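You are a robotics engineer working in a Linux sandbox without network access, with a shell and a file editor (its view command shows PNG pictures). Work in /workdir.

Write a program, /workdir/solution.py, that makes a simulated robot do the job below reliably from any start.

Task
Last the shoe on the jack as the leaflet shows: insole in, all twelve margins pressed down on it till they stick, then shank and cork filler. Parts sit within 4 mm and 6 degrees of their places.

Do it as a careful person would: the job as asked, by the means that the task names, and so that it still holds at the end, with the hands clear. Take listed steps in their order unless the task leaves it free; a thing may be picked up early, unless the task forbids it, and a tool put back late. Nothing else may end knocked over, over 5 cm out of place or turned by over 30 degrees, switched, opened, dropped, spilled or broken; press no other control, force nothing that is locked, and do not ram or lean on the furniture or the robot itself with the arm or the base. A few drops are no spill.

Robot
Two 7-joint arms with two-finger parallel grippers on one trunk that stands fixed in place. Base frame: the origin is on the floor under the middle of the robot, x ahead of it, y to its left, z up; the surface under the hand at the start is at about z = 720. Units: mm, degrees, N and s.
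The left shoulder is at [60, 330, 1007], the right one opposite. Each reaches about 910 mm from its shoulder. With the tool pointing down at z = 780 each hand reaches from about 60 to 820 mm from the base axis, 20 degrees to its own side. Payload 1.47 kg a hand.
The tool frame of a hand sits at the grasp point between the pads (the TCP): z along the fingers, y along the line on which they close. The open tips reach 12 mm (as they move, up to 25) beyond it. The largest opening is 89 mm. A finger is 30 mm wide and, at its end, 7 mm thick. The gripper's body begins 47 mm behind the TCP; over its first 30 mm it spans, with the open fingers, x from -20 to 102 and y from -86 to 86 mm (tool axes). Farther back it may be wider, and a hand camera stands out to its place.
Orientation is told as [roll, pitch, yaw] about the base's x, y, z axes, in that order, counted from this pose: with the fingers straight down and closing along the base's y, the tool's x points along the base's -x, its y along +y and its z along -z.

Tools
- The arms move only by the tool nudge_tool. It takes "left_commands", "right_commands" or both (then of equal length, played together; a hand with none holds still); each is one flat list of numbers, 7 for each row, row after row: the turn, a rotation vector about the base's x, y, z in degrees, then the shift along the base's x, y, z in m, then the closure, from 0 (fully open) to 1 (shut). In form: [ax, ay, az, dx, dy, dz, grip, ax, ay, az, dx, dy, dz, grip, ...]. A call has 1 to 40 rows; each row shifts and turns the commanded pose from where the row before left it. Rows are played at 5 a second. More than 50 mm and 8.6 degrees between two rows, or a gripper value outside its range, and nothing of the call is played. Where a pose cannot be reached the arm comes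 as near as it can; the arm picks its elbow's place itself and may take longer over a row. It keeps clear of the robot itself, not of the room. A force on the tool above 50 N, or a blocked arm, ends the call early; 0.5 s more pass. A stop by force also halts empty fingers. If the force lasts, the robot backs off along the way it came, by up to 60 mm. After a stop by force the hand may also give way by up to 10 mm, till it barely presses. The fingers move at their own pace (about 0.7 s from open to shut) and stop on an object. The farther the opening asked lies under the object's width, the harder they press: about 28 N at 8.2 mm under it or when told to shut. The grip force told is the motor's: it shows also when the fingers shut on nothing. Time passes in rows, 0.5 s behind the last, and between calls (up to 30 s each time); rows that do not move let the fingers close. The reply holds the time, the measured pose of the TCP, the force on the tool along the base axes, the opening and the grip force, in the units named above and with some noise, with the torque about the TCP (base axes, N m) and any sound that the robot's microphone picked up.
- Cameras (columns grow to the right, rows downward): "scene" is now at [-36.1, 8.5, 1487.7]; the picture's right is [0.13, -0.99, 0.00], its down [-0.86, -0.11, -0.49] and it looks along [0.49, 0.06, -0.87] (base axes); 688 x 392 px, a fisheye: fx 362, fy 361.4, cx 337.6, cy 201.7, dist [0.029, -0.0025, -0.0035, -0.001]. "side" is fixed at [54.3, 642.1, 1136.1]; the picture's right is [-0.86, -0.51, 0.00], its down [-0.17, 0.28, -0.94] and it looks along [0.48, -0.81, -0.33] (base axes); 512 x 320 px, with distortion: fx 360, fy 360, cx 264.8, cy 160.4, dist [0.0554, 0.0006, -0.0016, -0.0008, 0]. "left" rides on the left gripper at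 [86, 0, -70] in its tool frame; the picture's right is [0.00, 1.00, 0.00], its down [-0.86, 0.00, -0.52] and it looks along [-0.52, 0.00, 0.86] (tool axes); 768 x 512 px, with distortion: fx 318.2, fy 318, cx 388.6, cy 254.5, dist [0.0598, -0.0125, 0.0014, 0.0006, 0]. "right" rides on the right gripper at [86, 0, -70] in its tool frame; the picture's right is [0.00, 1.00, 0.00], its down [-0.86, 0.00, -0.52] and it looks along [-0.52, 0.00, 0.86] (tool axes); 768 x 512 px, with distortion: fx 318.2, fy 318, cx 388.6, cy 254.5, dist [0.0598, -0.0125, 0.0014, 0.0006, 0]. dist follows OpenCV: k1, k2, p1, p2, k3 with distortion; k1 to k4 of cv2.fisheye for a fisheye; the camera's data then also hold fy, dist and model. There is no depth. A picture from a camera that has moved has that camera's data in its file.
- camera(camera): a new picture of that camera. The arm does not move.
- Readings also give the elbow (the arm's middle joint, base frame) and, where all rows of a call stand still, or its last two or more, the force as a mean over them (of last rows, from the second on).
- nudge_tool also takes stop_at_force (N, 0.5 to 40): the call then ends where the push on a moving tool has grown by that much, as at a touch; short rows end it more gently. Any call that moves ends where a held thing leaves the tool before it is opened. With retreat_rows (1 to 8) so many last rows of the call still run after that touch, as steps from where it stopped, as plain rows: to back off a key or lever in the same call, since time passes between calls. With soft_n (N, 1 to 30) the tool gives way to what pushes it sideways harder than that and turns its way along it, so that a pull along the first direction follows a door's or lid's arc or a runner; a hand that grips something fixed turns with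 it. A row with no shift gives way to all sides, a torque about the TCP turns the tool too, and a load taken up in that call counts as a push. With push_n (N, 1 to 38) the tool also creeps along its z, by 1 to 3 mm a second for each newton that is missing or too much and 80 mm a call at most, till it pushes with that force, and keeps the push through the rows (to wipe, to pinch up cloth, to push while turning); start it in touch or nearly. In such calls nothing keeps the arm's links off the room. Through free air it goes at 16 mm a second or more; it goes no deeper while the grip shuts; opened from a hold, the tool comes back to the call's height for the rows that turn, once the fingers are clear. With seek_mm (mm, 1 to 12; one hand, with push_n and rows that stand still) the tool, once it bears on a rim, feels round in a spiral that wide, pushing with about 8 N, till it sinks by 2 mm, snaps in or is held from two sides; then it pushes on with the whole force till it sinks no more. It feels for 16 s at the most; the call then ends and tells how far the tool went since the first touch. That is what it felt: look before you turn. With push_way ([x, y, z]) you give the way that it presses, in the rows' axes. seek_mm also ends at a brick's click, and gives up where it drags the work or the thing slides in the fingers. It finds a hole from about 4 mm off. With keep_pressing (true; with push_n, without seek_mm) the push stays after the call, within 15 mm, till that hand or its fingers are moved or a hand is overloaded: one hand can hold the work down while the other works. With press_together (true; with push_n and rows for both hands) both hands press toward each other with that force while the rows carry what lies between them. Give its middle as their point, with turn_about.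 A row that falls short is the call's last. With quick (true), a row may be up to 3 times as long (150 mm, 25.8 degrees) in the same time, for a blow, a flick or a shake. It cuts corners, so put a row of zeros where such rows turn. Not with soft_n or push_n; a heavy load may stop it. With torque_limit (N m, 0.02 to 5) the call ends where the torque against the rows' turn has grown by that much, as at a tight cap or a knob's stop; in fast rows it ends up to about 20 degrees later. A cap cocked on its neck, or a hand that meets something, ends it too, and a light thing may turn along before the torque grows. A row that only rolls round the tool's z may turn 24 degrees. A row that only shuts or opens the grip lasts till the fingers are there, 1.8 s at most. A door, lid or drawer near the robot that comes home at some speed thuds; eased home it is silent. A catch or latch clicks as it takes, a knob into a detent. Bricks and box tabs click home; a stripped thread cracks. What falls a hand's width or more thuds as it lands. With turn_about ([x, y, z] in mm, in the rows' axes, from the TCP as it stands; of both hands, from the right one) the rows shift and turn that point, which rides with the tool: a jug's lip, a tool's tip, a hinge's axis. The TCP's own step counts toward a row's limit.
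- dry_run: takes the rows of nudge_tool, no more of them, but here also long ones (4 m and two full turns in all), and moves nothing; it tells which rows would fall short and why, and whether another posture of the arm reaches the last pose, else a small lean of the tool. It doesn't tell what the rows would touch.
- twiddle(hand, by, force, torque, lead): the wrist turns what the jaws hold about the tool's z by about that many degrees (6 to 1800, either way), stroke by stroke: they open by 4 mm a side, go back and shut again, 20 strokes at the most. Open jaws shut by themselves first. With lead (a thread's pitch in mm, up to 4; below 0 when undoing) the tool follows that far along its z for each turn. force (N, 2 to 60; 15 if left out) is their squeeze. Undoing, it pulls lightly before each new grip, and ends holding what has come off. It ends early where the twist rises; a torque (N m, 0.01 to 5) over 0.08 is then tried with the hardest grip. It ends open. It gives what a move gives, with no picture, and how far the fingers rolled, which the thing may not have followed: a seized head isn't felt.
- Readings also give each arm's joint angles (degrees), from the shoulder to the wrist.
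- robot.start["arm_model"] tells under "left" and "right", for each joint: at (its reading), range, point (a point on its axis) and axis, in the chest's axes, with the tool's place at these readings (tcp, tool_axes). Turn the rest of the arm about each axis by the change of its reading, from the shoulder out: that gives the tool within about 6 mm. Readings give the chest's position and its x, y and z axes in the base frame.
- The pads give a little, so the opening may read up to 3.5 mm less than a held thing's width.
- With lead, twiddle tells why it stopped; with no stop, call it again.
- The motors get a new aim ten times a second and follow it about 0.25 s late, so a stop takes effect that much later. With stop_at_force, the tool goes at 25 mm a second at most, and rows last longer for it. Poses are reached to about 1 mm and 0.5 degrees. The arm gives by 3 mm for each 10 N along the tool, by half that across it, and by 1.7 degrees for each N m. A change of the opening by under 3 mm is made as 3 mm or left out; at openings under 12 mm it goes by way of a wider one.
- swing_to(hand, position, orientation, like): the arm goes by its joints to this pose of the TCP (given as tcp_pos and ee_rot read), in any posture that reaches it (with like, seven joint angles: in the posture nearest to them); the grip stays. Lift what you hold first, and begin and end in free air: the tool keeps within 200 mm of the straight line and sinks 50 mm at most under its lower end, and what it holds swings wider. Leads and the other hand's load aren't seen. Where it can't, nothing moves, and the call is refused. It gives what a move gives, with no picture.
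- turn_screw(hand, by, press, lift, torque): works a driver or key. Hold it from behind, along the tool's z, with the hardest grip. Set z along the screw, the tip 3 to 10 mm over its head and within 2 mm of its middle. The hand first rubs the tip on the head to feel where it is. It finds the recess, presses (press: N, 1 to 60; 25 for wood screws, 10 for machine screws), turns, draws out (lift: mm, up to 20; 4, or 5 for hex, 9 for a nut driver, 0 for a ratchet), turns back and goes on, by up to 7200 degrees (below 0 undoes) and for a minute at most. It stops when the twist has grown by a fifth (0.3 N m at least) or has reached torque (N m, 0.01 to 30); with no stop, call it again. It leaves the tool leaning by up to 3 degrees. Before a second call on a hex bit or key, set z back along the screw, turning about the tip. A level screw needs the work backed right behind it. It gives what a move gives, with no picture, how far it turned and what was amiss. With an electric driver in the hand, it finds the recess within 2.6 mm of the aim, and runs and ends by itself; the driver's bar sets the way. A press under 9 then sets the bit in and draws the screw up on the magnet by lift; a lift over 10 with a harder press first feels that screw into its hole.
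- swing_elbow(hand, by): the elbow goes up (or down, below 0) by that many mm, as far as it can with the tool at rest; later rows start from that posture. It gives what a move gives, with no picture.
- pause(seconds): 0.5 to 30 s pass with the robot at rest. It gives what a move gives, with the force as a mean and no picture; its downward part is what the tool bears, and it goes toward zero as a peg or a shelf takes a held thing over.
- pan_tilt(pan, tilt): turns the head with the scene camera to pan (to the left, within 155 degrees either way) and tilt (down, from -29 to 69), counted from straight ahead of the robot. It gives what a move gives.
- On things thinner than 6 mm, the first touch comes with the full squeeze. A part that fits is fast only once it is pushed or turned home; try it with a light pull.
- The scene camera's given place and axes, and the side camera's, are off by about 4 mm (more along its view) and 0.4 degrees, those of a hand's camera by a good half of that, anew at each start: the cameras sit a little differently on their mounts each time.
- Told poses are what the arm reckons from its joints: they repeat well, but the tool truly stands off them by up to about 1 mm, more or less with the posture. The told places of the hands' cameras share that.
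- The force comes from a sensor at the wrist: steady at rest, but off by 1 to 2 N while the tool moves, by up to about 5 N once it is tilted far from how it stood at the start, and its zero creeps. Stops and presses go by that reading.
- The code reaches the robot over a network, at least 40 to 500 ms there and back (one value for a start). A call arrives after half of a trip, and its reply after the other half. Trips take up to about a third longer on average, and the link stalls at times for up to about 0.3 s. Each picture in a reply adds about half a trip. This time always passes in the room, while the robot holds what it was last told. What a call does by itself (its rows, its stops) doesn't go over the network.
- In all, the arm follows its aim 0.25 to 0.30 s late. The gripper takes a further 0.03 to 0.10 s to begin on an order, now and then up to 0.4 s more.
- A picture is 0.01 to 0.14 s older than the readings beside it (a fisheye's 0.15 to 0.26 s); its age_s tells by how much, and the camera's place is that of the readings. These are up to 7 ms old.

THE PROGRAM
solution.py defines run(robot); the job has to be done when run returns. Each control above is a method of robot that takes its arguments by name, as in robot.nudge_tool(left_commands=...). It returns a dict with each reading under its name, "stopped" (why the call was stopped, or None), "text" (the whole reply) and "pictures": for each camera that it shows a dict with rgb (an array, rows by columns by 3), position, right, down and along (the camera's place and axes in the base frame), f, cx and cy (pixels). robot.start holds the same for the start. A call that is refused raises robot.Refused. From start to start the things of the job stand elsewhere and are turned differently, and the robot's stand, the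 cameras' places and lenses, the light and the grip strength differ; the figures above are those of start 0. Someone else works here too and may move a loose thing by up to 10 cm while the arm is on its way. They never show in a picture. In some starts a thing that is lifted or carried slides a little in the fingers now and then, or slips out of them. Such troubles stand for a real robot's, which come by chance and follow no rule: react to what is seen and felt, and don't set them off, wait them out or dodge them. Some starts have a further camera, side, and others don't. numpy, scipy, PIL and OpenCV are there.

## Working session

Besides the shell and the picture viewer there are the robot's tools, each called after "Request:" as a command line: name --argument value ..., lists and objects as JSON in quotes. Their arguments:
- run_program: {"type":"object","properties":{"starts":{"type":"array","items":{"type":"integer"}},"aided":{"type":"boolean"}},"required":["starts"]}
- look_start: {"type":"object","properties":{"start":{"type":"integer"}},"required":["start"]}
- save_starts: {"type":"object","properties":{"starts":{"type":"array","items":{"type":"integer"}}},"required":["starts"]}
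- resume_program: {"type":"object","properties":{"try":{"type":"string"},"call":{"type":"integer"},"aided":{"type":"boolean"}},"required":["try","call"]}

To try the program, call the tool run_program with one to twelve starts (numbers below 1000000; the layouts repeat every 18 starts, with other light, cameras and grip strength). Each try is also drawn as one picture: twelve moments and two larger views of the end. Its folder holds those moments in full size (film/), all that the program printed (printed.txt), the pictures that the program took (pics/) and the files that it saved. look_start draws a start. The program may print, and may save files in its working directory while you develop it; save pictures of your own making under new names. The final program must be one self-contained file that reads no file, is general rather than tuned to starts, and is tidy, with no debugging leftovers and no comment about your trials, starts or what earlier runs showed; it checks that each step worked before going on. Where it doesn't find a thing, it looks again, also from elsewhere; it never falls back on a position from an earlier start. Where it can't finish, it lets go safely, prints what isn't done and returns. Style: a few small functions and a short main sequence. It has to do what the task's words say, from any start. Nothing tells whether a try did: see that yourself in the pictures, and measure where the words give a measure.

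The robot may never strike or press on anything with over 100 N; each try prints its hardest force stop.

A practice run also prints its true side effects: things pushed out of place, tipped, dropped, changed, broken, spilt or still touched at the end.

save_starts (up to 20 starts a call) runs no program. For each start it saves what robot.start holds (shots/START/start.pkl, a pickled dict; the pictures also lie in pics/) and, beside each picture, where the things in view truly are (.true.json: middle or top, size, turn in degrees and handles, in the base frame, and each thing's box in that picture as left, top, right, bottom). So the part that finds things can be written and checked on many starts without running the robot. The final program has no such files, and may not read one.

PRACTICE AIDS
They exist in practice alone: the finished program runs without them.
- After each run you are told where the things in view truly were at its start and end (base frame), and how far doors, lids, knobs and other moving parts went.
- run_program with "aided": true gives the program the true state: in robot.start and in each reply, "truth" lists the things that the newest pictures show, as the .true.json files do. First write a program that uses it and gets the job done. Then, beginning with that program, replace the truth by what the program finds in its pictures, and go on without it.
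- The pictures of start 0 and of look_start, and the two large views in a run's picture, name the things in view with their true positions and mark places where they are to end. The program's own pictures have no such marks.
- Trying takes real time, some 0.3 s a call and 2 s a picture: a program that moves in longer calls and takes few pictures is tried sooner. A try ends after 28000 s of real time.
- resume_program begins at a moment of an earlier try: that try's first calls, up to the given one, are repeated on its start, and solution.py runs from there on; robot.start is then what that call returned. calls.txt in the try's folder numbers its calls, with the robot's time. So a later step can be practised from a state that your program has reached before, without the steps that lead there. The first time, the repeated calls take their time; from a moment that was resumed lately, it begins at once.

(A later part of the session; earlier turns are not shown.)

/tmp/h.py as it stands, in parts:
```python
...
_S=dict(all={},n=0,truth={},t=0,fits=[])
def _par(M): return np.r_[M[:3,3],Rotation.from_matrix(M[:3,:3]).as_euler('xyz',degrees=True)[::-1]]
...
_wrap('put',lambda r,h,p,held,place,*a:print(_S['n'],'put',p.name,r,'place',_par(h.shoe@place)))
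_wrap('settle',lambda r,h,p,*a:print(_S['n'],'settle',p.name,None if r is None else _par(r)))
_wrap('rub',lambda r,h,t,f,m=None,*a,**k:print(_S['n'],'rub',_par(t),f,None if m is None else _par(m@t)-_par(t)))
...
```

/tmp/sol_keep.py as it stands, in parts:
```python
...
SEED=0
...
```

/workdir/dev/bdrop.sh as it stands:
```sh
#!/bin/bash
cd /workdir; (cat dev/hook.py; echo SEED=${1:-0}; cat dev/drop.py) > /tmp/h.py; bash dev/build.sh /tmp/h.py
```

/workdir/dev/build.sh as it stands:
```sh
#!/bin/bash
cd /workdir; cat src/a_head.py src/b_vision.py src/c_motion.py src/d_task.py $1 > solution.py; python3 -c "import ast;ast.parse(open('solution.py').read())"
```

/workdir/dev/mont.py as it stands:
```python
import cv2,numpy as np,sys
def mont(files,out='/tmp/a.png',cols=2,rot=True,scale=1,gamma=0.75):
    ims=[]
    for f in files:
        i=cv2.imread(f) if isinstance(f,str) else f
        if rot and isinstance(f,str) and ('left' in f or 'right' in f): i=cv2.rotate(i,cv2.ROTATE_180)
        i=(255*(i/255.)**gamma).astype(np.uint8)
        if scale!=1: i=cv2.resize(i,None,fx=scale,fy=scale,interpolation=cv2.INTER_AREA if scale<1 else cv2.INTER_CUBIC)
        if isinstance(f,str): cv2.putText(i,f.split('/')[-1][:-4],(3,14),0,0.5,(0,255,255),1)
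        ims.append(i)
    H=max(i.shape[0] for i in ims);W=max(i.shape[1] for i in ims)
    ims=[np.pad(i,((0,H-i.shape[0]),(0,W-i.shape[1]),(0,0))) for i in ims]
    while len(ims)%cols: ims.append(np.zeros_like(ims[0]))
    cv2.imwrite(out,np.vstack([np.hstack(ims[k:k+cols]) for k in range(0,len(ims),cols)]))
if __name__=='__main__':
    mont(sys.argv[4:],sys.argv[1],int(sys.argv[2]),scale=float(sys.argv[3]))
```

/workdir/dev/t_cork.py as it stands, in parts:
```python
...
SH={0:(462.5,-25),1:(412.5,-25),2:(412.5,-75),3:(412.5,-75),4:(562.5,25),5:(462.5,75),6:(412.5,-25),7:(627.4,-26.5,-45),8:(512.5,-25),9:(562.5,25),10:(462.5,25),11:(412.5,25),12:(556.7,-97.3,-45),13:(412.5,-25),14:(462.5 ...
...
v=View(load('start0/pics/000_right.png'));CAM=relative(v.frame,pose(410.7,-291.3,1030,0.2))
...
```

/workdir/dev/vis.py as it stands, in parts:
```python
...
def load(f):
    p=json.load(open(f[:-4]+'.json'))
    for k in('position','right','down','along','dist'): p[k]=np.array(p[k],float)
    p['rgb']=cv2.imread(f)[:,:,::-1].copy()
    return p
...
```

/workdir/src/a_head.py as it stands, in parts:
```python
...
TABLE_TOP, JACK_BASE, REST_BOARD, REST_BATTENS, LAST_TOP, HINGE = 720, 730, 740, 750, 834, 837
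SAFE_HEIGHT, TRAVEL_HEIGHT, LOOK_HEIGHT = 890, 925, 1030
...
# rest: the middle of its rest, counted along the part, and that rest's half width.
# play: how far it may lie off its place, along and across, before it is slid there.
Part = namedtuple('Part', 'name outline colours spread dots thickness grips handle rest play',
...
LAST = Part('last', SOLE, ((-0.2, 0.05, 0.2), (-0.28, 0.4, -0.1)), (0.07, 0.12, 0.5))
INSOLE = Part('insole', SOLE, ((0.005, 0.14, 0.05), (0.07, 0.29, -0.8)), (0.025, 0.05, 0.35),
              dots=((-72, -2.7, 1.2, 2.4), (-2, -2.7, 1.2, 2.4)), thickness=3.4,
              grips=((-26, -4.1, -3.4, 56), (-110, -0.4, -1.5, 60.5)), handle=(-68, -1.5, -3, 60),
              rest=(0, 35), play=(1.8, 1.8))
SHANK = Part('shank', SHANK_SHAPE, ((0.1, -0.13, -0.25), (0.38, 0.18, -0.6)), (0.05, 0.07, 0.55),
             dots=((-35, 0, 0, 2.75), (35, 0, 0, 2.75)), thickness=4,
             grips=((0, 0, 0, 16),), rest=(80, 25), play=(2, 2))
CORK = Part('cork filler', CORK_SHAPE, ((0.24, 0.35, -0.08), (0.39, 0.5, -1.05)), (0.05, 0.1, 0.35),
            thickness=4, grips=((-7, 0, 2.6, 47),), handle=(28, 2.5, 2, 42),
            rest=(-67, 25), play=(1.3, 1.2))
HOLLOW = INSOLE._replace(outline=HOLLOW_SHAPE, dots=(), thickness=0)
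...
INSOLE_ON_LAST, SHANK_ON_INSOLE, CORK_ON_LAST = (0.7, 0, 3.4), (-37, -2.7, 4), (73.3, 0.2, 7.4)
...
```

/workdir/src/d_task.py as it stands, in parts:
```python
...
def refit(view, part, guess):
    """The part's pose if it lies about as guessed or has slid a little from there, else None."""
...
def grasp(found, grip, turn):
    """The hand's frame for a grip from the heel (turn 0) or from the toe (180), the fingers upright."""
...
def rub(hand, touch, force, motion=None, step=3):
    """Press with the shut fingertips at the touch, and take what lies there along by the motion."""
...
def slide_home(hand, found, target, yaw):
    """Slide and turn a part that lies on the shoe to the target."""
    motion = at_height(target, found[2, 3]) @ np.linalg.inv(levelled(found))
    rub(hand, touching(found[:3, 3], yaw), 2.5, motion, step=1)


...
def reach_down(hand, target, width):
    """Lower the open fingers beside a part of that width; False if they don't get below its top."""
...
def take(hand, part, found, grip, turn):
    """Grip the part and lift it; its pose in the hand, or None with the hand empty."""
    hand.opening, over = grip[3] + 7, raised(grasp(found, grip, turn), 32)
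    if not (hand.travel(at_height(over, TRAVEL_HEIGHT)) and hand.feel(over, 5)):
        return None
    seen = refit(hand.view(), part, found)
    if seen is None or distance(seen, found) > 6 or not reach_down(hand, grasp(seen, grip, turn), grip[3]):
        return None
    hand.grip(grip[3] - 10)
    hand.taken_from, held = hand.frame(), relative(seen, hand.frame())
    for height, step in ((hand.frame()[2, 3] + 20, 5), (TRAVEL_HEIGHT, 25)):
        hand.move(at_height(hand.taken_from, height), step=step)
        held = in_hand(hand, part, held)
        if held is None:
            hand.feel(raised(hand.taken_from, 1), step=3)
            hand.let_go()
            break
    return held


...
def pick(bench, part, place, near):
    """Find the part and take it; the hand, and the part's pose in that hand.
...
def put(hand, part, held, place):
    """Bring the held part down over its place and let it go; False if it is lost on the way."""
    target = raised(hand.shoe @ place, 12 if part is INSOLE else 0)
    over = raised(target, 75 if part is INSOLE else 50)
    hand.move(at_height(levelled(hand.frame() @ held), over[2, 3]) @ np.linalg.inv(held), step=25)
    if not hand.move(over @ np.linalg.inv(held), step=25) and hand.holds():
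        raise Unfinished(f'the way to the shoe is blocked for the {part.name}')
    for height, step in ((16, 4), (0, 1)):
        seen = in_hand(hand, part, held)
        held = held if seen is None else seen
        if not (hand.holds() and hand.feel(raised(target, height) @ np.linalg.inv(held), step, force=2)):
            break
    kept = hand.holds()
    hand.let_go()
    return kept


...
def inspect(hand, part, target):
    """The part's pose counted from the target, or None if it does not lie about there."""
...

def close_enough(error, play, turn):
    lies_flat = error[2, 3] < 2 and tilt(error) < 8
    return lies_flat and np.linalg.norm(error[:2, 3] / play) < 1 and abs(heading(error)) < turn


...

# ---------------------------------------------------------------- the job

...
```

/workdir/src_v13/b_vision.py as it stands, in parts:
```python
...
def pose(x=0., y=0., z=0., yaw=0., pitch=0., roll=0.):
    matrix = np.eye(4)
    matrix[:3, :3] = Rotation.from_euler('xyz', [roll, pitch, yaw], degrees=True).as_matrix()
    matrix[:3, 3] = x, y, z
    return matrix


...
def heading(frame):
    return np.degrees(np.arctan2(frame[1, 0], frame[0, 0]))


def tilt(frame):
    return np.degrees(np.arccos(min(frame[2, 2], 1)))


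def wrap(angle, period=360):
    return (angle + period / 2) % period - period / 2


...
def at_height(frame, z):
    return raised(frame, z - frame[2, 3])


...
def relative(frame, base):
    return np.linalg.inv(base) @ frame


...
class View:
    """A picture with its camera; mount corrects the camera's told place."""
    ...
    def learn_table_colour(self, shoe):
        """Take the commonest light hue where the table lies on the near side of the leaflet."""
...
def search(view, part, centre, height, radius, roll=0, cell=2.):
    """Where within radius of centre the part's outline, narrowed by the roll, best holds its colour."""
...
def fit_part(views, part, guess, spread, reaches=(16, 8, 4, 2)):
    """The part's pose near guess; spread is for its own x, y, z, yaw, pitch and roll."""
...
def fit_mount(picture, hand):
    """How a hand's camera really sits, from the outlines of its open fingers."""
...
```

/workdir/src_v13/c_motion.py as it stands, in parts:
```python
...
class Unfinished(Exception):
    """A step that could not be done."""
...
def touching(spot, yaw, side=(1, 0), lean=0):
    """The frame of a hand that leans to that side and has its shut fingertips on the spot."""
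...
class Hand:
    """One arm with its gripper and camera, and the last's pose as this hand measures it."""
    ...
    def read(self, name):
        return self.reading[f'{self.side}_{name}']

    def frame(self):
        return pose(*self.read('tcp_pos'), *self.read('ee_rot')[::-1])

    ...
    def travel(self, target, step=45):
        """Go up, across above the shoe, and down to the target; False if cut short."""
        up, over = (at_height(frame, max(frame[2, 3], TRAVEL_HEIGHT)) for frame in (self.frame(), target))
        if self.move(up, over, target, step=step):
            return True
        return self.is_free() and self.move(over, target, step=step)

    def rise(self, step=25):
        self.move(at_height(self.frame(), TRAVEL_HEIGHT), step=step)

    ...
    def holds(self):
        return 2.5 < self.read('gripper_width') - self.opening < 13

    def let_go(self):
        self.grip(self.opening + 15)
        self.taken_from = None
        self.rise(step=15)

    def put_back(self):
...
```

```bash
cd /workdir && sed -n 18,34p runs/072_start130026/log.txt | cut -c1-260; sed -n 104,116p runs/072_start130026/calls.txt; python3 - <<'E'
import sys,cv2,glob
sys.path.insert(0,'dev')
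from mont import mont
ims=[]
P=sorted(glob.glob('runs/072_start130018/pics/*_right.png'))
P=[p for p in P if int(p.split('/')[-1][:3])>235]
print([p.split('/')[-1][:3] for p in P])
for p in P[:12]:
    im=cv2.imread(p);im=cv2.rotate(im,cv2.ROTATE_180)[60:512,200:568].copy();cv2.putText(im,p.split('/')[-1][:3],(3,14),0,.5,(0,255,255));ims.append(im)
mont(ims,cols=4,scale=1)
E
```

```text
52 refit insole [ 0.4 -0.1 -0.1 -0.  -0.   0.7]
  53 t 84.5 left [478.2, -21.6, 876.0] [0.8, 0.3, -46.2] F [-0.1, -0.1, 0.5] w 60.4 row 4 (left hand): touch 
55 put insole True place [557.4 -98.3 837.4 -45.1  -0.    0. ]
58 fit insole [555.9 -98.4 833.8 -45.3  -0.7   3.9] share 0.67 
58 refit insole [-0.9 -1.2 -3.9 -0.2 -0.7  4.3]
58 settle insole [-0.9 -1.2 -3.9 -0.2 -0.7  4.3]
58 STATE
  69 t 115.3 right [657.5, -155.7, 870.8] [-0.1, -0.1, -68.2] F [-0.3, 0.4, 0.5] w 0.0 row 13 (right hand): touch 
79 standing ['inner toe'] {}
88 standing [] {}
  111 t 184.7 right [526.4, -105.3, 860.8] [-0.1, 0.0, -52.9] F [-0.6, 0.4, 0.3] w 0.0 row 5 (right hand): the force on the tool passed its limit at 50 N (the readings are from after the 
115 standing [] {}
148 standing [] {}
148 STATE
151 fit insole [557.6 -98.7 837.4 -44.8   0.   -0. ] share 0.54 
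151 rivets [-0.8 -0.5  3.4  0.7  0.   0. ]
160 recognise shank up [ 361.7 -118.2  752.2  -22.5    1.    -7. ] shares 0.93 0.00 1 
104 173.4 s nudge_tool
105 176.0 s nudge_tool
106 177.2 s nudge_tool
107 177.3 s dry_run
108 178.6 s nudge_tool
109 182.0 s nudge_tool
110 183.2 s nudge_tool
111 184.7 s nudge_tool
112 185.9 s nudge_tool
113 186.1 s dry_run
114 187.5 s nudge_tool
115 187.5 s camera
116 188.1 s dry_run
['236', '238', '250', '260', '263', '266', '270', '282', '285', '290', '296', '299', '315', '319', '322', '326', '332', '335', '340', '346', '349', '365', '368', '371', '376', '382', '385', '389', '396', '399', '415', '418', '421', '425', '431', '434', '439', '445', '448', '464']
```

View /tmp/a.png

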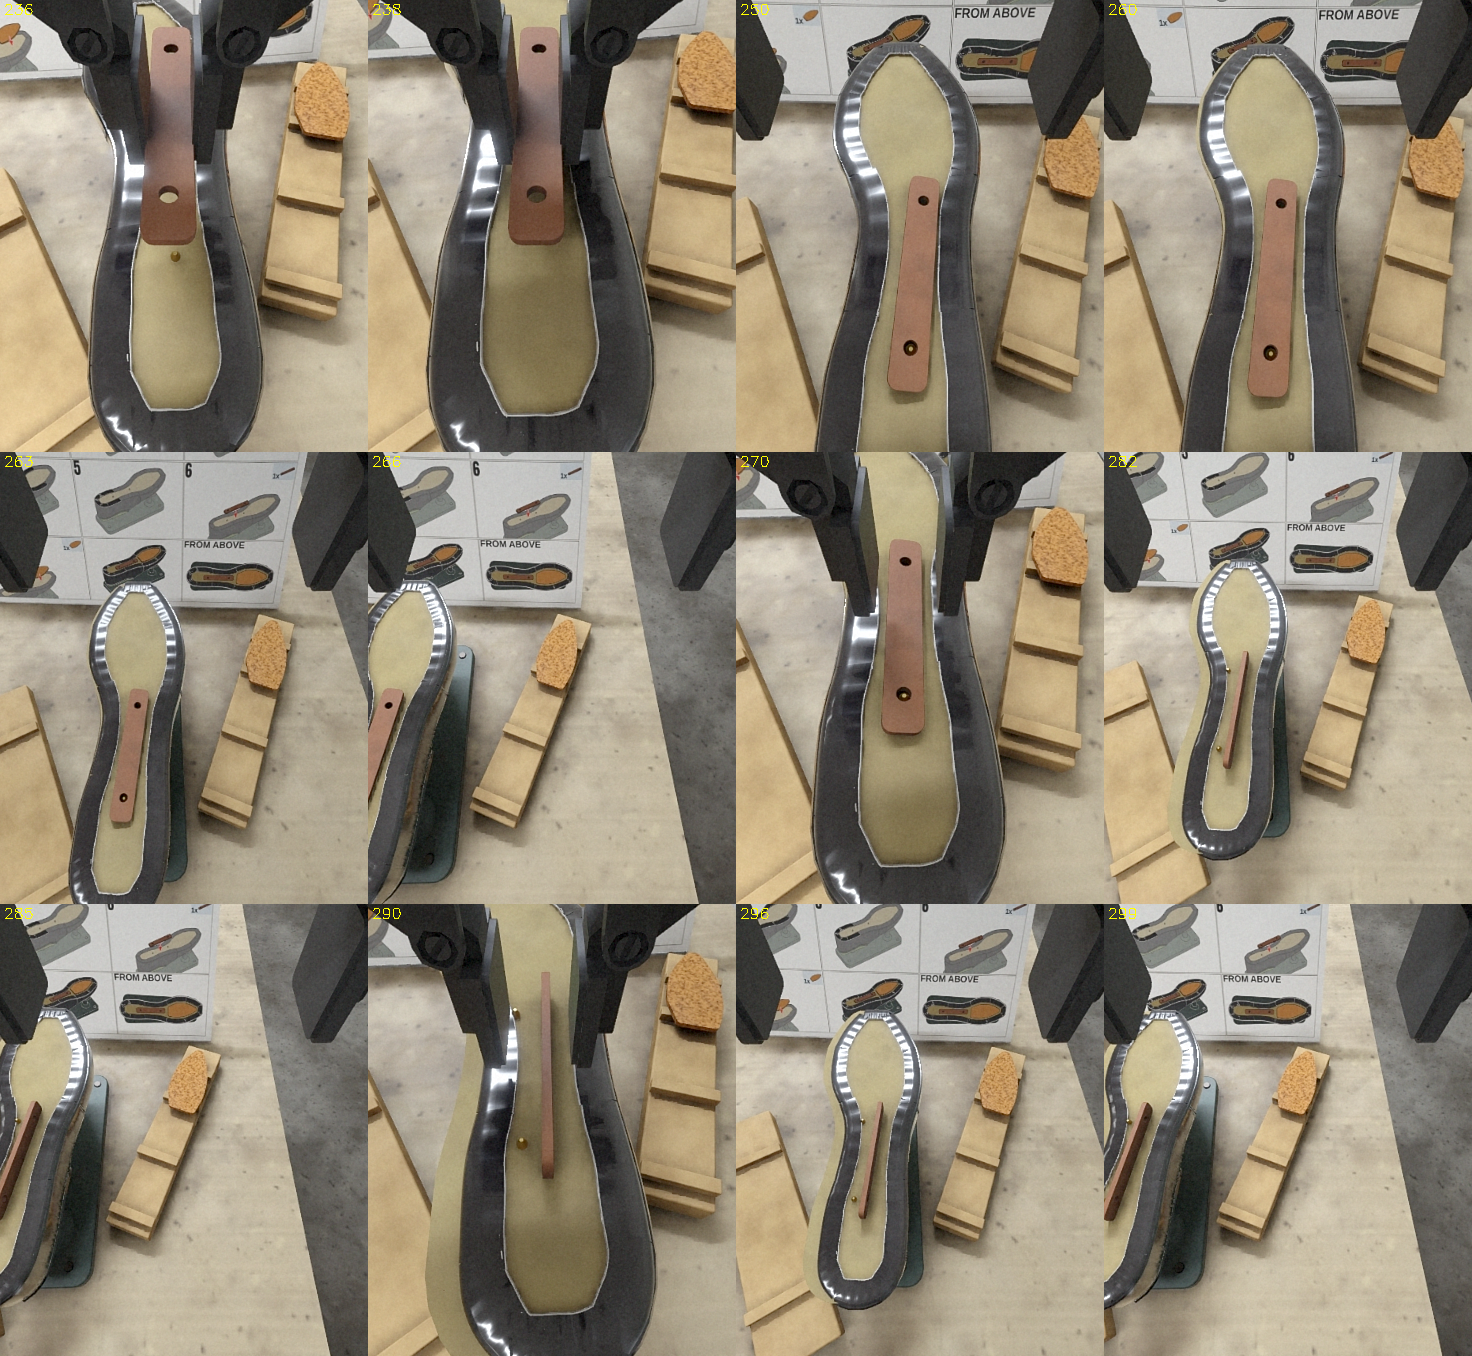

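```bash
cd /workdir && ls -d runs/*80019 runs/*100012; grep -l 'passed its limit' runs/*/log.txt | tr '\n' ' '; echo; grep -h 'passed its limit' runs/0[3-7]*/log.txt | cut -c1-150; ls runs/05[3-7]_start80019/pics/*.png | tail -22 | xargs -n1 basename | tr '\n' ' '
```

```text
runs/054_start80019
runs/055_start80019
runs/056_start80019
runs/057_start80019
runs/058_start80019
runs/059_start80019
runs/060_start80019
runs/061_start100012
runs/062_start100012
runs/063_start100012
runs/019_start7/log.txt runs/030_start17/log.txt runs/037_start6/log.txt runs/044_start11/log.txt runs/072_start130026/log.txt 
  104 t 156.5 right [513.2, -162.2, 864.1] [-0.1, -0.3, 0.3] F [-0.3, 0.4, 0.0] w 0.0 row 3 (right hand): the force on the tool passed its limit at 50
  473 t 881.0 right [385.7, -109.9, 746.4] [39.8, -0.8, 1.5] F [6.4, -1.2, 2.0] w 0.0 row 22 (right hand): the force on the tool passed its limit at 5
  488 t 915.4 right [385.9, -109.8, 746.2] [39.7, 0.3, 1.6] F [7.4, -1.6, 1.4] w 0.0 row 21 (right hand): the force on the tool passed its limit at 53
  63 t 89.7 left [240.5, 147.4, 741.2] [0.0, 0.1, -18.9] F [-0.1, -0.1, 0.0] w 60.4 row 1 (left hand): the force on the tool passed its limit at 50 N 
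  190 t 366.0 left [233.6, 167.8, 741.2] [0.0, 0.0, -21.3] F [-0.2, -0.3, 0.6] w 60.4 row 1 (left hand): the force on the tool passed its limit at 50 
  111 t 184.7 right [526.4, -105.3, 860.8] [-0.1, 0.0, -52.9] F [-0.6, 0.4, 0.3] w 0.0 row 5 (right hand): the force on the tool passed its limit at 5
237_right.png 247_right.png 256_right.png 266_right.png 276_right.png 285_right.png 229_right.png 237_right.png 247_right.png 257_right.png 267_right.png 276_right.png 286_right.png 229_right.png 232_right.png 235_right.png 239_right.png 246_right.png 248_right.png 251_right.png 253_right.png 265_right.png 
```

```bash
cd /workdir && cat > dev/t_shank2.py <<'E'
exec(open('dev/t_shank.py').read().split("d='runs/070")[0])
def study(d,s):
    x,y,*w=SH[s%18];true=pose(x,y,LAST_TOP,*w)
    P=[f for f in sorted(glob.glob(d+'/pics/*_right.png')) if '/000_' not in f]
    p=load(P[0]);hand=View(p).frame@np.linalg.inv(CAM)
    mount,sh=fit_mount(p,hand);v=View(p);v.learn_table_colour(true);tc=v.table_colour
    V=lambda f:View(load(f),mount,tc)
    g=search(V(P[1]),LAST,true[:2,3],LAST_TOP,60)[1]
    shoe,_=fit_part([V(P[2])],LAST,g,(4,4,.01,3,.01,.01))
    target=None
    for f in P[3:]:
        H=relative(View(load(f)).frame@np.linalg.inv(CAM),shoe);h=par(H)
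        if abs(h[2]+834-890)<2 and target is None and -20<h[0]<5 and abs(h[1])<10:
            riv,sh=fit_part([V(f)],INSOLE._replace(outline=None),shoe@pose(z=3.4),(2,2,.01,.7,.01,.01),(12,6,3,2))
            print(f[-13:],'rivets',par(relative(riv,shoe)),round(sh,2));target=riv@pose(*SHANK_ON_INSOLE)
        elif target is not None and abs(h[1])<12 and h[0]<10 and h[2]<100:
            g=target if abs(h[2]+834-921)<3 else shoe@H@pose(0,0,-12.5)
            r=refit(V(f),SHANK,g)
            print(f[-13:],'hand',h,'shank',None if r is None else par(relative(r,target)))
for a in A[1:]:
    print(a);study('runs/'+a,int(a.split('start')[1]))
E
python3 dev/t_shank2.py 054_start80019 055_start80019 057_start80019 059_start80019
```

```text
054_start80019
176_right.png rivets [-1.2  0.4  3.4 -0.7  0.   0. ] 0.67
201_right.png hand [-38.8  -1.3  69.9 179.4   1.    0.9] shank [   1.     0.5   49.7 -179.9    0.7    0.1]
204_right.png hand [-38.3  -0.4  37.4 179.4   0.4   2. ] shank [   1.6    1.2   17.3 -179.9    0.2    2.9]
216_right.png hand [-1.4 -2.  86.6 -0.6  0.1 -0. ] shank [ 0.2 -4.   1.2 -0.2 -0.5  5.3]
226_right.png hand [-1.8 -1.4 87.4 -1.  -0.2  0.1] shank [ 0.7 -0.9  1.7  1.5  2.9 -0.9]
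055_start80019
057_start80019
059_start80019
```

```bash
cd /workdir && cp src_v13/*.py src/ && python3 - <<'E'
def sub(p,a,b):
    s=open(p).read();assert s.count(a)==1,(p,a,s.count(a));open(p,'w').write(s.replace(a,b))
A,C,D='src/a_head.py','src/c_motion.py','src/d_task.py'
sub(A,"# play: how far it may lie off its place, along and across, before it is slid there.","# play: how far it may lie off its place, along and across, and how far tilted, before it is corrected.")
sub(A,"play=(1.8, 1.8))","play=(1.8, 1.8, 8))")
sub(A,"play=(2, 2))","play=(2, 2, 1.8))")
sub(A,"play=(1.3, 1.2))","play=(1.3, 1.2, 8))")
sub(C,'''    def let_go(self):
        self.grip(self.opening + 15)
''','''    def let_go(self):
        """Open a little at first, so that the fingers guide the part as it sinks, and rise."""
        self.grip(self.read('gripper_width') + 1.5)
        self.grip(self.opening + 3.5)
''')
sub(D,'''    """Bring the held part down over its place and let it go; False if it is lost on the way."""
''','''    """Bring the held part down over its place and let it go."""
''')
sub(D,'''    kept = hand.holds()
    hand.let_go()
    return kept
''','''    hand.let_go()
''')
s=open(D).read()
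i=s.index('def close_enough');j=s.index('# ---------------------------------------------------------------- the job')
s=s[:i]+'''def close_enough(error, along, across, lean, turn=2.5):
    lies_flat = error[2, 3] < 2 and tilt(error) < lean
    return lies_flat and np.linalg.norm(error[:2, 3] / (along, across)) < 1 and abs(heading(error)) < turn


def straighten(hand, part, target, yaw):
    """Push the part sideways onto the target with both fingers, neither gripping it nor bearing on it."""
    grip = part.grips[0]
    frame = grasp(target, grip, 0 if abs(wrap(yaw - heading(target))) < 90 else 180)
    hand.opening = grip[3] + 16
    if hand.travel(at_height(frame, TRAVEL_HEIGHT)):
        reach_down(hand, frame, grip[3])
        hand.grip(grip[3] + 1)
        hand.let_go()


def settle(hand, part, place):
    """Check the part in the shoe and bring it to its place; False if it does not get there.

    The shank is not slid sideways: caught on one rivet, it would drag the insole along.
    """
    target, yaw = hand.shoe @ place, heading(hand.frame())
    if part is not INSOLE:
        rub(hand, touching(target[:3, 3], yaw), 4)
    error, slack = inspect(hand, part, target), 0.4
    for _ in range(5):
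        if error is None or close_enough(error, *part.play):
            break
        way = -error[:2, 3] / (np.linalg.norm(error[:2, 3]) + 1e-6)
        if part is SHANK and max(abs(error[1, 3]) + 35 * abs(error[1, 0]), 1) > abs(error[0, 3]):
            straighten(hand, part, target, yaw)
        else:
            slide_home(hand, target @ error, target @ pose(*way * slack), yaw)
        error = inspect(hand, part, target)
        if error is not None:
            slack = np.clip(slack - error[:2, 3] @ way, 0, 2.5)
    return error is not None and close_enough(error, 3, 3, 8, 4.5)


def lay(bench, part, place):
    """Lay the part in its place, which is told in the last's frame."""
    near = None
    for _ in range(5):
        hand, held = pick(bench, part, place, near)
        if held is not None:
            put(hand, part, held, place)
        if settle(hand, part, place):
            return
        near = hand.frame()
    raise Unfinished(f'the {part.name} is not in its place')


'''+s[j:]
open(D,'w').write(s)
sub('dev/hook.py',"print(_S['n'],'settle',p.name,None if r is None else _par(r)))","print(_S['n'],'settle',p.name,r))\n_wrap('straighten',lambda r,h,*a:print(_S['n'],'STRAIGHTEN'))\n_g0=Hand.grip\ndef _g(s,o):\n    _g0(s,o);print('   grip',round(s.opening,1),'->',s.read('gripper_width'),s.read('finger_force'),s.read('tcp_pos'),s.read('wrist_force'))\nHand.grip=_g")
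E
cat > dev/skew.py <<'E'

# ---- simulated: the shank's first placement is turned about one of its holes, or shifted
_put1=put;_first=[True]
def put(hand,part,held,place):
    if part is SHANK and _first[0]:
        _first[0]=False
        rng=np.random.default_rng(SEED+int(abs(sum(hand.robot.start['left_joint angles']))*10))
        end,yaw=rng.choice([-35,35]),rng.choice([-1,1])*rng.uniform(3.3,5.5)
        shift=rng.uniform(-5,5,2)*(SEED>0)
        print(_S['n'],'DROP skew',end,round(yaw,1),shift);place=place@pose(*shift)@pose(end,yaw=yaw)@pose(-end)
    return _put1(hand,part,held,place)
E
(cat dev/hook.py dev/skew.py; echo SEED=0) > /tmp/h.py; bash dev/build.sh /tmp/h.py
```

```text
(no output)
```

Request:
run_program --starts '[130018,130021,130023,130027]'

```text
start 130018: the program ran to its end; ended at 1050 s after 680 calls; force stops 0; side effects: none; picture: runs/073_start130018/film.png
truly, at the start (base frame, mm): riveted insole board middle [496.0, 140.0, 754.0], turned 27.0 degrees; wooden shank middle [529.0, -75.0, 752.0], turned -21.0 degrees; cork filler middle [666.0, -129.0, 752.0], turned -21.0 degrees; jack shoe inner heel corner margin middle [434.0, 56.0, 847.0], turned to 102.0 degrees (shut 0.0, open 102.0); jack shoe heel back margin middle [416.0, 25.0, 847.0], turned to 102.0 degrees (shut 0.0, open 102.0); jack shoe inner quarter margin middle [479.0, 60.0, 847.0], turned to 102.0 degrees (shut 0.0, open 102.0); jack shoe outer heel corner margin middle [434.0, -5.0, 847.0], turned to 102.0 degrees (shut 0.0, open 102.0); jack shoe outer quarter margin middle [478.0, -11.0, 846.0], turned to 102.0 degrees (shut 0.0, open 102.0); jack shoe inner waist margin middle [543.0, 58.0, 848.0], turned to 102.0 degrees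 (shut 0.0, open 102.0); jack shoe outer waist margin middle [543.0, -15.0, 847.0], turned to 102.0 degrees (shut 0.0, open 102.0); jack shoe inner ball margin middle [612.0, 72.0, 849.0], turned to 102.0 degrees (shut 0.0, open 102.0); jack shoe outer ball margin middle [614.0, -24.0, 848.0], turned to 102.0 degrees (shut 0.0, open 102.0); insole rest middle [496.0, 141.0, 735.0], turned 27.0 degrees; jack shoe inner toe margin middle [675.0, 64.0, 847.0], turned to 102.0 degrees (shut 0.0, open 102.0); jack shoe outer toe margin middle [675.0, -8.0, 847.0], turned to 102.0 degrees (shut 0.0, open 102.0); jack shoe toe tip margin middle [708.0, 28.0, 846.0], turned to 102.0 degrees (shut 0.0, open 102.0)
truly, at the end (base frame, mm): riveted insole board middle [563.0, 30.0, 838.0], turned -1.0 degrees; wooden shank middle [524.0, 23.0, 839.0], turned -9.0 degrees; cork filler middle [666.0, -129.0, 752.0], turned -21.0 degrees; jack shoe inner heel corner margin middle [441.0, 43.0, 839.0], turned to 0.5 degrees (shut 0.0, open 102.0); jack shoe inner quarter margin middle [478.0, 46.0, 839.0], turned to 0.5 degrees (shut 0.0, open 102.0); jack shoe heel back margin middle [430.0, 25.0, 839.0], turned to 0.5 degrees (shut 0.0, open 102.0); insole rest middle [496.0, 141.0, 735.0], turned 27.0 degrees; jack shoe outer heel corner margin middle [441.0, 7.0, 839.0], turned to 0.5 degrees (shut 0.0, open 102.0); jack shoe inner waist margin middle [544.0, 43.0, 839.0], turned to 0.5 degrees (shut 0.0, open 102.0); jack shoe outer quarter margin middle [479.0, 2.0, 839.0], turned to 0.5 degrees (shut 0.0, open 102.0)
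truly, parts that move: jack shoe inner heel corner margin turns from 0 (shut) to 102 (open) degrees: 102 at the start, -0 to 102 on the way, 0.5 at the end; jack shoe heel back margin turns from 0 (shut) to 102 (open) degrees: 102 at the start, -0 to 102 on the way, 0.5 at the end; jack shoe inner quarter margin turns from 0 (shut) to 102 (open) degrees: 102 at the start, -0 to 102 on the way, 0.5 at the end; jack shoe outer heel corner margin turns from 0 (shut) to 102 (open) degrees: 102 at the start, -0 to 102 on the way, 0.5 at the end; jack shoe outer quarter margin turns from 0 (shut) to 102 (open) degrees: 102 at the start, -0 to 102 on the way, 0.5 at the end; jack shoe inner waist margin turns from 0 (shut) to 102 (open) degrees: 102 at the start, -0 to 107 on the way, 0.5 at the end; jack shoe outer waist margin turns from 0 (shut) to 102 (open) degrees: 102 at the start, -0 to 105.9 on the way, 0.5 at the end; jack shoe inner ball margin turns from 0 (shut) to 102 (open) degrees: 102 at the start, -0 to 102 on the way, 0.5 at the end
['Not done: shank, cork filler (the shank is not in its place)\n'] j4 42.1 j7 175.4

start 130021: the program ran to its end; ended at 403 s after 269 calls; force stops 0; side effects: none; picture: runs/073_start130021/film.png
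truly, at the start (base frame, mm): riveted insole board middle [731.0, 107.0, 754.0], turned -30.0 degrees; wooden shank middle [475.0, -101.0, 752.0], turned -16.0 degrees; cork filler middle [616.0, -143.0, 752.0], turned -16.0 degrees; jack shoe heel back margin middle [524.0, 77.0, 847.0], turned to 102.0 degrees (shut 0.0, open 102.0); jack shoe outer heel corner margin middle [515.0, 43.0, 847.0], turned to 102.0 degrees (shut 0.0, open 102.0); jack shoe inner heel corner margin middle [558.0, 86.0, 847.0], turned to 102.0 degrees (shut 0.0, open 102.0); jack shoe outer quarter margin middle [543.0, 7.0, 846.0], turned to 102.0 degrees (shut 0.0, open 102.0); jack shoe inner quarter margin middle [593.0, 57.0, 847.0], turned to 102.0 degrees (shut 0.0, open 102.0); jack shoe outer waist margin middle [585.0, -41.0, 847.0], turned to 102.0 degrees (shut 0.0, open 102.0); jack shoe outer ball margin middle [629.0, -98.0, 848.0], turned to 102.0 degrees (shut 0.0, open 102.0); jack shoe inner waist margin middle [637.0, 10.0, 848.0], turned to 102.0 degrees (shut 0.0, open 102.0); jack shoe outer toe margin middle [684.0, -130.0, 847.0], turned to 102.0 degrees (shut 0.0, open 102.0); filler rest middle [552.0, -124.0, 735.0], turned -16.0 degrees; jack shoe inner ball margin middle [696.0, -28.0, 849.0], turned to 102.0 degrees (shut 0.0, open 102.0)
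truly, at the end (base frame, mm): riveted insole board middle [627.0, -27.0, 838.0], turned -45.0 degrees; wooden shank middle [599.0, -3.0, 839.0], turned -46.0 degrees; cork filler middle [678.0, -79.0, 839.0], turned -46.0 degrees; jack shoe heel back margin middle [534.0, 67.0, 839.0], turned to 0.5 degrees (shut 0.0, open 102.0); jack shoe inner heel corner margin middle [554.0, 73.0, 839.0], turned to 0.5 degrees (shut 0.0, open 102.0); jack shoe outer heel corner margin middle [528.0, 47.0, 839.0], turned to 0.5 degrees (shut 0.0, open 102.0); filler rest middle [535.0, -142.0, 735.0], turned -15.0 degrees
truly, parts that move: jack shoe heel back margin turns from 0 (shut) to 102 (open) degrees: 102 at the start, -0 to 102 on the way, 0.5 at the end; jack shoe outer heel corner margin turns from 0 (shut) to 102 (open) degrees: 102 at the start, -0 to 102 on the way, 0.5 at the end; jack shoe inner heel corner margin turns from 0 (shut) to 102 (open) degrees: 102 at the start, -0 to 102.3 on the way, 0.5 at the end; jack shoe outer quarter margin turns from 0 (shut) to 102 (open) degrees: 102 at the start, -0 to 102 on the way, 0.5 at the end; jack shoe inner quarter margin turns from 0 (shut) to 102 (open) degrees: 102 at the start, -0 to 102 on the way, 0.5 at the end; jack shoe outer waist margin turns from 0 (shut) to 102 (open) degrees: 102 at the start, -0 to 102 on the way, 0.5 at the end; jack shoe outer ball margin turns from 0 (shut) to 102 (open) degrees: 102 at the start, -0 to 102 on the way, 0.5 at the end; jack shoe inner waist margin turns from 0 (shut) to 102 (open) degrees: 102 at the start, -0 to 102 on the way, 0.5 at the end
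[] j4 44.7 j7 176.0

start 130023: the program ran to its end; ended at 479 s after 242 calls; force stops 0; side effects: none; picture: runs/073_start130023/film.png
truly, at the start (base frame, mm): riveted insole board middle [591.0, 155.0, 754.0], turned -25.0 degrees; wooden shank middle [511.0, -79.0, 752.0], turned -33.0 degrees; cork filler middle [635.0, -160.0, 752.0], turned -33.0 degrees; jack shoe inner heel corner margin middle [434.0, 56.0, 847.0], turned to 102.0 degrees (shut 0.0, open 102.0); jack shoe inner quarter margin middle [479.0, 60.0, 847.0], turned to 102.0 degrees (shut 0.0, open 102.0); jack shoe heel back margin middle [416.0, 25.0, 847.0], turned to 102.0 degrees (shut 0.0, open 102.0); jack shoe inner waist margin middle [543.0, 58.0, 848.0], turned to 102.0 degrees (shut 0.0, open 102.0); jack shoe outer heel corner margin middle [434.0, -5.0, 847.0], turned to 102.0 degrees (shut 0.0, open 102.0); jack shoe outer quarter margin middle [478.0, -11.0, 846.0], turned to 102.0 degrees (shut 0.0, open 102.0); jack shoe inner ball margin middle [612.0, 72.0, 849.0], turned to 102.0 degrees (shut 0.0, open 102.0); jack shoe outer waist margin middle [543.0, -15.0, 847.0], turned to 102.0 degrees (shut 0.0, open 102.0); jack shoe inner toe margin middle [675.0, 64.0, 847.0], turned to 102.0 degrees (shut 0.0, open 102.0); jack shoe outer ball margin middle [614.0, -24.0, 848.0], turned to 102.0 degrees (shut 0.0, open 102.0); insole rest middle [591.0, 156.0, 735.0], turned -25.0 degrees; jack shoe outer toe margin middle [675.0, -8.0, 847.0], turned to 102.0 degrees (shut 0.0, open 102.0); filler rest middle [579.0, -123.0, 735.0], turned -33.0 degrees
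truly, at the end (base frame, mm): riveted insole board middle [563.0, 25.0, 838.0], turned 0.0 degrees; wooden shank middle [526.0, 23.0, 839.0], turned 0.0 degrees; cork filler middle [635.0, 25.0, 839.0], turned 0.0 degrees; jack shoe inner heel corner margin middle [441.0, 43.0, 839.0], turned to 0.5 degrees (shut 0.0, open 102.0); jack shoe inner quarter margin middle [478.0, 46.0, 839.0], turned to 0.5 degrees (shut 0.0, open 102.0); jack shoe heel back margin middle [430.0, 25.0, 839.0], turned to 0.6 degrees (shut 0.0, open 102.0); jack shoe outer heel corner margin middle [441.0, 7.0, 839.0], turned to 0.5 degrees (shut 0.0, open 102.0); jack shoe inner waist margin middle [544.0, 43.0, 839.0], turned to 0.5 degrees (shut 0.0, open 102.0); jack shoe outer quarter margin middle [479.0, 2.0, 839.0], turned to 0.5 degrees (shut 0.0, open 102.0)
truly, parts that move: jack shoe inner heel corner margin turns from 0 (shut) to 102 (open) degrees: 102 at the start, -0 to 102 on the way, 0.5 at the end; jack shoe inner quarter margin turns from 0 (shut) to 102 (open) degrees: 102 at the start, -0 to 102 on the way, 0.5 at the end; jack shoe heel back margin turns from 0 (shut) to 102 (open) degrees: 102 at the start, -0 to 102 on the way, 0.6 at the end; jack shoe inner waist margin turns from 0 (shut) to 102 (open) degrees: 102 at the start, -0 to 114.6 on the way, 0.5 at the end; jack shoe outer heel corner margin turns from 0 (shut) to 102 (open) degrees: 102 at the start, -0 to 102 on the way, 0.5 at the end; jack shoe outer quarter margin turns from 0 (shut) to 102 (open) degrees: 102 at the start, -0 to 102 on the way, 0.5 at the end; jack shoe inner ball margin turns from 0 (shut) to 102 (open) degrees: 102 at the start, -0 to 102 on the way, 0.5 at the end; jack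 shoe outer waist margin turns from 0 (shut) to 102 (open) degrees: 102 at the start, -0 to 120.1 on the way, 0.5 at the end
[] j4 42.5 j7 175.6

start 130027: the program ran to its end; ended at 390 s after 249 calls; force stops 0; side effects: none; picture: runs/073_start130027/film.png
truly, at the start (base frame, mm): riveted insole board middle [372.0, 64.0, 754.0], turned -3.0 degrees; wooden shank middle [262.0, -201.0, 752.0], turned -6.0 degrees; cork filler middle [408.0, -217.0, 752.0], turned -6.0 degrees; jack shoe inner ball margin middle [462.0, 22.0, 849.0], turned to 102.0 degrees (shut 0.0, open 102.0); jack shoe inner toe margin middle [525.0, 14.0, 847.0], turned to 102.0 degrees (shut 0.0, open 102.0); jack shoe inner waist margin middle [393.0, 7.0, 848.0], turned to 102.0 degrees (shut 0.0, open 102.0); jack shoe outer ball margin middle [464.0, -74.0, 848.0], turned to 102.0 degrees (shut 0.0, open 102.0); jack shoe outer toe margin middle [525.0, -59.0, 847.0], turned to 102.0 degrees (shut 0.0, open 102.0); jack shoe toe tip margin middle [558.0, -22.0, 846.0], turned to 102.0 degrees (shut 0.0, open 102.0); jack shoe outer waist margin middle [393.0, -65.0, 847.0], turned to 102.0 degrees (shut 0.0, open 102.0); jack shoe inner quarter margin middle [329.0, 9.0, 847.0], turned to 102.0 degrees (shut 0.0, open 102.0); jack shoe outer quarter margin middle [328.0, -61.0, 846.0], turned to 102.0 degrees (shut 0.0, open 102.0); jack shoe inner heel corner margin middle [284.0, 6.0, 847.0], turned to 102.0 degrees (shut 0.0, open 102.0); jack shoe outer heel corner margin middle [284.0, -55.0, 847.0], turned to 102.0 degrees (shut 0.0, open 102.0); jack shoe heel back margin middle [266.0, -25.0, 847.0], turned to 102.0 degrees (shut 0.0, open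 102.0); insole rest middle [372.0, 64.0, 735.0], turned -3.0 degrees
truly, at the end (base frame, mm): riveted insole board middle [414.0, -25.0, 838.0], turned 0.0 degrees; wooden shank middle [376.0, -28.0, 839.0], turned 0.0 degrees; cork filler middle [485.0, -26.0, 839.0], turned -1.0 degrees; filler rest middle [342.0, -210.0, 735.0], turned -6.0 degrees; jack shoe outer quarter margin middle [329.0, -49.0, 839.0], turned to 0.5 degrees (shut 0.0, open 102.0); jack shoe outer waist margin middle [394.0, -52.0, 839.0], turned to 0.5 degrees (shut 0.0, open 102.0); jack shoe outer heel corner margin middle [291.0, -43.0, 839.0], turned to 0.6 degrees (shut 0.0, open 102.0); jack shoe outer ball margin middle [464.0, -60.0, 839.0], turned to 0.5 degrees (shut 0.0, open 102.0); jack shoe heel back margin middle [280.0, -25.0, 839.0], turned to 0.5 degrees (shut 0.0, open 102.0); lasted black shoe middle [515.0, 590.0, 786.0], turned -90.0 degrees; jack shoe inner heel corner margin middle [291.0, -7.0, 839.0], turned to 0.5 degrees (shut 0.0, open 102.0); jack shoe inner quarter margin middle [328.0, -4.0, 839.0], turned to 0.5 degrees (shut 0.0, open 102.0); jack shoe inner waist margin middle [394.0, -7.0, 839.0], turned to 0.5 degrees (shut 0.0, open 102.0); jack shoe outer toe margin middle [520.0, -47.0, 839.0], turned to 0.5 degrees (shut 0.0, open 102.0); jack shoe inner ball margin middle [465.0, 7.0, 839.0], turned to 0.5 degrees (shut 0.0, open 102.0); soling cradle middle [515.0, 590.0, 754.0], turned -90.0 degrees
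truly, parts that move: jack shoe inner ball margin turns from 0 (shut) to 102 (open) degrees: 102 at the start, -0 to 102 on the way, 0.5 at the end; jack shoe inner toe margin turns from 0 (shut) to 102 (open) degrees: 102 at the start, -0 to 102 on the way, 0.5 at the end; jack shoe inner waist margin turns from 0 (shut) to 102 (open) degrees: 102 at the start, -0 to 102 on the way, 0.5 at the end; jack shoe outer ball margin turns from 0 (shut) to 102 (open) degrees: 102 at the start, -0 to 102 on the way, 0.5 at the end; jack shoe outer toe margin turns from 0 (shut) to 102 (open) degrees: 102 at the start, -0 to 102 on the way, 0.5 at the end; jack shoe toe tip margin turns from 0 (shut) to 102 (open) degrees: 102 at the start, -0 to 102 on the way, 0.5 at the end; jack shoe outer waist margin turns from 0 (shut) to 102 (open) degrees: 102 at the start, -0 to 102 on the way, 0.5 at the end; jack shoe inner quarter margin turns from 0 (shut) to 102 (open) degrees: 102 at the start, -0 to 102 on the way, 0.5 at the end
[] j4 85.8 j7 175.3
```

```bash
cd /workdir && cp /tmp/final_v13.py solution.py; for d in runs/073_*; do echo == $d; grep -A12 'put insole' $d/log.txt | grep 'refit\|settle' | head -3; awk '/DROP skew/{p=1} /recognise cork/{p=0} p' $d/log.txt | grep -v ' fit ' | grep -v ' t [0-9]' | cut -c1-120 | head -50; grep -A14 'put cork' $d/log.txt | grep 'refit\|settle' | head -3; done
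```

```text
== runs/073_start130018
85 refit insole [-0.6 -0.1 -4.5 -0.2 -1.2 -0. ]
85 settle insole True
197 DROP skew -35 -5.5 [ 0. -0.]
200 refit shank [-0.1 -0.3 -0.4 -0.1  0.1 -0.8]
202 refit shank [ 0.1 -0.2 -0.   0.   0.2 -0.6]
   grip 17.1 -> 16.8 0.2 [524.0, 19.2, 865.9] [-0.2, -0.7, 0.1]
   grip 20.6 -> 20.8 0.0 [524.0, 19.2, 866.0] [-0.3, -0.2, -0.1]
206 put shank None place [523.3  19.7 841.4  -6.9  -0.    0. ]
211 rub [523.6  23.  866.4  -6.5   0.    0. ] 4 None
214 refit shank [ 1.3 -3.1  2.2 -7.1  0.4  1.8]
   grip 17 -> 17.6 0.4 [524.6, 23.7, 865.8] [0.4, 0.4, -0.1]
   grip 19.1 -> 17.6 0.1 [524.6, 23.6, 865.8] [0.5, 0.4, 0.0]
   grip 22.6 -> 22.4 0.1 [524.3, 24.1, 865.5] [-0.1, -0.6, 1.5]
222 STRAIGHTEN
225 refit shank [ 1.2 -1.  -1.  -9.3 -0.2 -0.8]
   grip 17 -> 16.8 0.4 [524.3, 22.9, 865.9] [0.3, 0.2, 0.5]
   grip 18.3 -> 16.8 0.6 [524.3, 22.9, 865.9] [0.3, 0.6, 0.5]
   grip 21.8 -> 21.6 0.1 [524.2, 22.8, 865.1] [-0.5, -0.5, 0.2]
233 STRAIGHTEN
236 refit shank [ 1.2 -0.3 -0.6 -9.5 -0.2 -1.2]
   grip 17 -> 17.6 0.1 [524.2, 23.1, 866.1] [-0.2, -0.2, 0.9]
   grip 19.1 -> 17.6 0.0 [524.2, 23.0, 866.1] [0.2, -0.3, 0.9]
   grip 22.6 -> 22.4 0.1 [524.1, 23.1, 865.3] [-0.2, 0.0, 0.8]
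244 STRAIGHTEN
247 refit shank [ 1.4 -0.4 -0.7 -9.4  0.  -0.8]
   grip 17 -> 16.8 0.0 [524.3, 23.4, 865.8] [0.3, 0.8, 1.7]
   grip 18.3 -> 16.8 0.0 [524.3, 23.3, 865.8] [0.3, 1.0, 1.9]
   grip 21.8 -> 22.0 0.0 [524.1, 22.8, 865.1] [0.2, 0.4, 0.3]
255 STRAIGHTEN
258 refit shank [ 2.3  0.6 -0.6 -8.5 -0.2 -0.7]
   grip 17 -> 16.8 0.2 [523.9, 23.1, 865.8] [0.5, 0.3, 0.3]
   grip 18.3 -> 16.8 0.2 [523.9, 23.0, 865.8] [0.6, 0.3, 0.5]
   grip 21.8 -> 21.6 0.0 [524.0, 22.9, 865.0] [0.2, 0.1, 0.2]
266 STRAIGHTEN
269 refit shank [ 2.4  0.1 -0.6 -8.4 -0.2 -1.3]
269 settle shank False
275 recognise shank up [526.7  22.6 840.2 -10.   -0.5  -8.3] shares 0.99 0.00 3 
276 plan right 0 0 shift None at [-35.5  -1.2  -9.3] clear 99.0 
279 refit shank [-0.8  0.4  0.4  0.2  0.2  2.8]
282 took shank w 23.2 None
288 recognise shank up [526.2  22.3 841.2  -9.7   0.1  -8.6] shares 0.98 0.00 3 
289 plan right 0 0 shift None at [-36.   -1.5  -9.1] clear 99.0 
292 refit shank [-0.3  0.7 -0.4 -0.1 -0.1  2.3]
295 took shank w 23.2 None
301 recognise shank up [526.8  22.3 840.5  -9.8  -0.2  -8.4] shares 1.00 0.00 3 
302 plan right 0 0 shift None at [-35.4  -1.5  -9.2] clear 99.0 stuck
308 rub [526.8  22.3 865.5  -0.2   0.    0. ] 2.5 [-3.2  0.7 -0.   8.4 -0.  -0. ]
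313 rub [523.6  23.  866.4   8.1   0.    0. ] 4 None
316 refit shank [ 0.8 -0.4 -1.  -8.1 -0.5 -0.6]
   grip 17 -> 16.4 0.1 [523.7, 23.2, 865.9] [0.5, 0.1, 0.8]
   grip 17.9 -> 16.4 0.0 [523.7, 23.1, 865.9] [0.9, 0.2, 0.9]
   grip 21.4 -> 21.6 0.0 [523.5, 23.2, 865.1] [-0.1, 0.0, 0.6]
== runs/073_start130021
73 refit insole [-0.6 -0.6 -2.7 -0.1 -0.3  2.9]
73 settle insole True
184 DROP skew 35 -3.6 [ 0. -0.]
187 refit shank [ 0.4 -0.4 -0.1 -0.   0.1  0.8]
189 refit shank [ 0.1  0.2 -0.1 -0.1 -0.2  0.3]
   grip 17.6 -> 17.6 0.0 [601.5, -2.4, 865.2] [-0.2, -0.1, 0.4]
   grip 21.1 -> 20.9 0.0 [601.6, -2.4, 865.5] [-0.1, 0.0, 0.7]
193 put shank None place [601.6  -1.9 841.4 -49.2  -0.   -0. ]
198 rub [600.   -3.3 866.4 -49.4   0.    0. ] 4 None
201 refit shank [ 0.1  2.2  2.  -4.2  1.9 -1.1]
   grip 17 -> 16.7 0.0 [599.8, -4.1, 865.8] [-0.1, -0.2, 0.0]
   grip 18.2 -> 16.7 0.1 [599.8, -4.1, 865.8] [0.0, -0.1, 0.0]
   grip 21.7 -> 21.6 0.1 [599.8, -4.1, 865.8] [-0.1, 0.0, 0.2]
209 STRAIGHTEN
212 refit shank [ 0.2 -0.7 -0.2 -0.2 -0.4 -0.4]
212 settle shank True
212 STATE
266 refit cork filler [-0.9 -0.6 -0.6 -0.1 -1.   1.7]
266 settle cork filler True
== runs/073_start130023
57 refit insole [-0.4 -0.  -2.3 -0.3 -0.5  1.5]
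57 settle insole True
169 DROP skew 35 4.6 [-0.  0.]
172 refit shank [-0.1  0.7 -0.5 -0.1  0.  -0. ]
174 refit shank [-0.  -0.7  0.6  0.  -0.1  0.3]
   grip 17.1 -> 16.8 0.1 [525.0, 19.4, 865.1] [-0.3, -0.9, -0.1]
   grip 20.6 -> 20.8 0.0 [525.0, 19.5, 865.1] [-0.3, -0.6, -0.2]
178 put shank None place [525.3  19.5 841.4   4.3   0.    0. ]
183 rub [525.2  22.3 866.4   4.4   0.    0. ] 4 None
186 refit shank [ 0.3 -3.1  1.9  4.5  2.6 -0.8]
   grip 17 -> 16.8 0.0 [524.7, 22.7, 865.5] [0.2, -0.5, 0.1]
   grip 18.3 -> 16.8 0.0 [524.7, 22.7, 865.5] [0.1, -0.5, 0.2]
   grip 21.8 -> 22.0 0.0 [524.7, 22.7, 865.5] [0.1, -0.5, 0.2]
194 STRAIGHTEN
197 refit shank [ 0.3  0.4 -0.7  0.3  0.3 -0.2]
197 settle shank True
197 STATE
239 refit cork filler [-0.5  0.2 -1.   0.1 -0.4  1. ]
239 settle cork filler True
== runs/073_start130027
71 refit insole [-0.6  0.7 -1.6  0.  -0.4 -0.1]
71 settle insole True
178 DROP skew -35 3.7 [ 0. -0.]
181 refit shank [ 0.8  0.2 -0.3  0.  -0.5 -0.3]
183 refit shank [-0.4  0.2  0.6  0.   0.4  1.1]
   grip 17.2 -> 17.5 0.2 [376.2, -26.6, 866.7] [0.0, -0.5, 0.1]
   grip 20.7 -> 20.3 0.0 [376.3, -26.4, 866.9] [-0.1, 0.3, 0.5]
187 put shank None place [376.8 -25.3 841.4   3.5  -0.   -0. ]
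192 rub [376.8 -27.6 866.4   3.4   0.    0. ] 4 None
195 refit shank [-0.3  1.1  4.   3.5 -2.9 -0.5]
   grip 17 -> 17.1 0.1 [376.1, -27.4, 867.5] [0.1, -0.5, 0.1]
   grip 18.6 -> 17.1 0.0 [376.1, -27.4, 867.5] [0.0, -0.6, 0.5]
   grip 22.1 -> 22.0 0.1 [376.1, -27.4, 867.5] [0.1, -0.3, 0.3]
203 STRAIGHTEN
206 refit shank [-0.3 -0.8  0.8  0.  -0.2 -0.6]
206 settle shank True
206 STATE
246 refit cork filler [-0.7 -0.2  1.2 -0.  -1.1  1.8]
246 settle cork filler True
```

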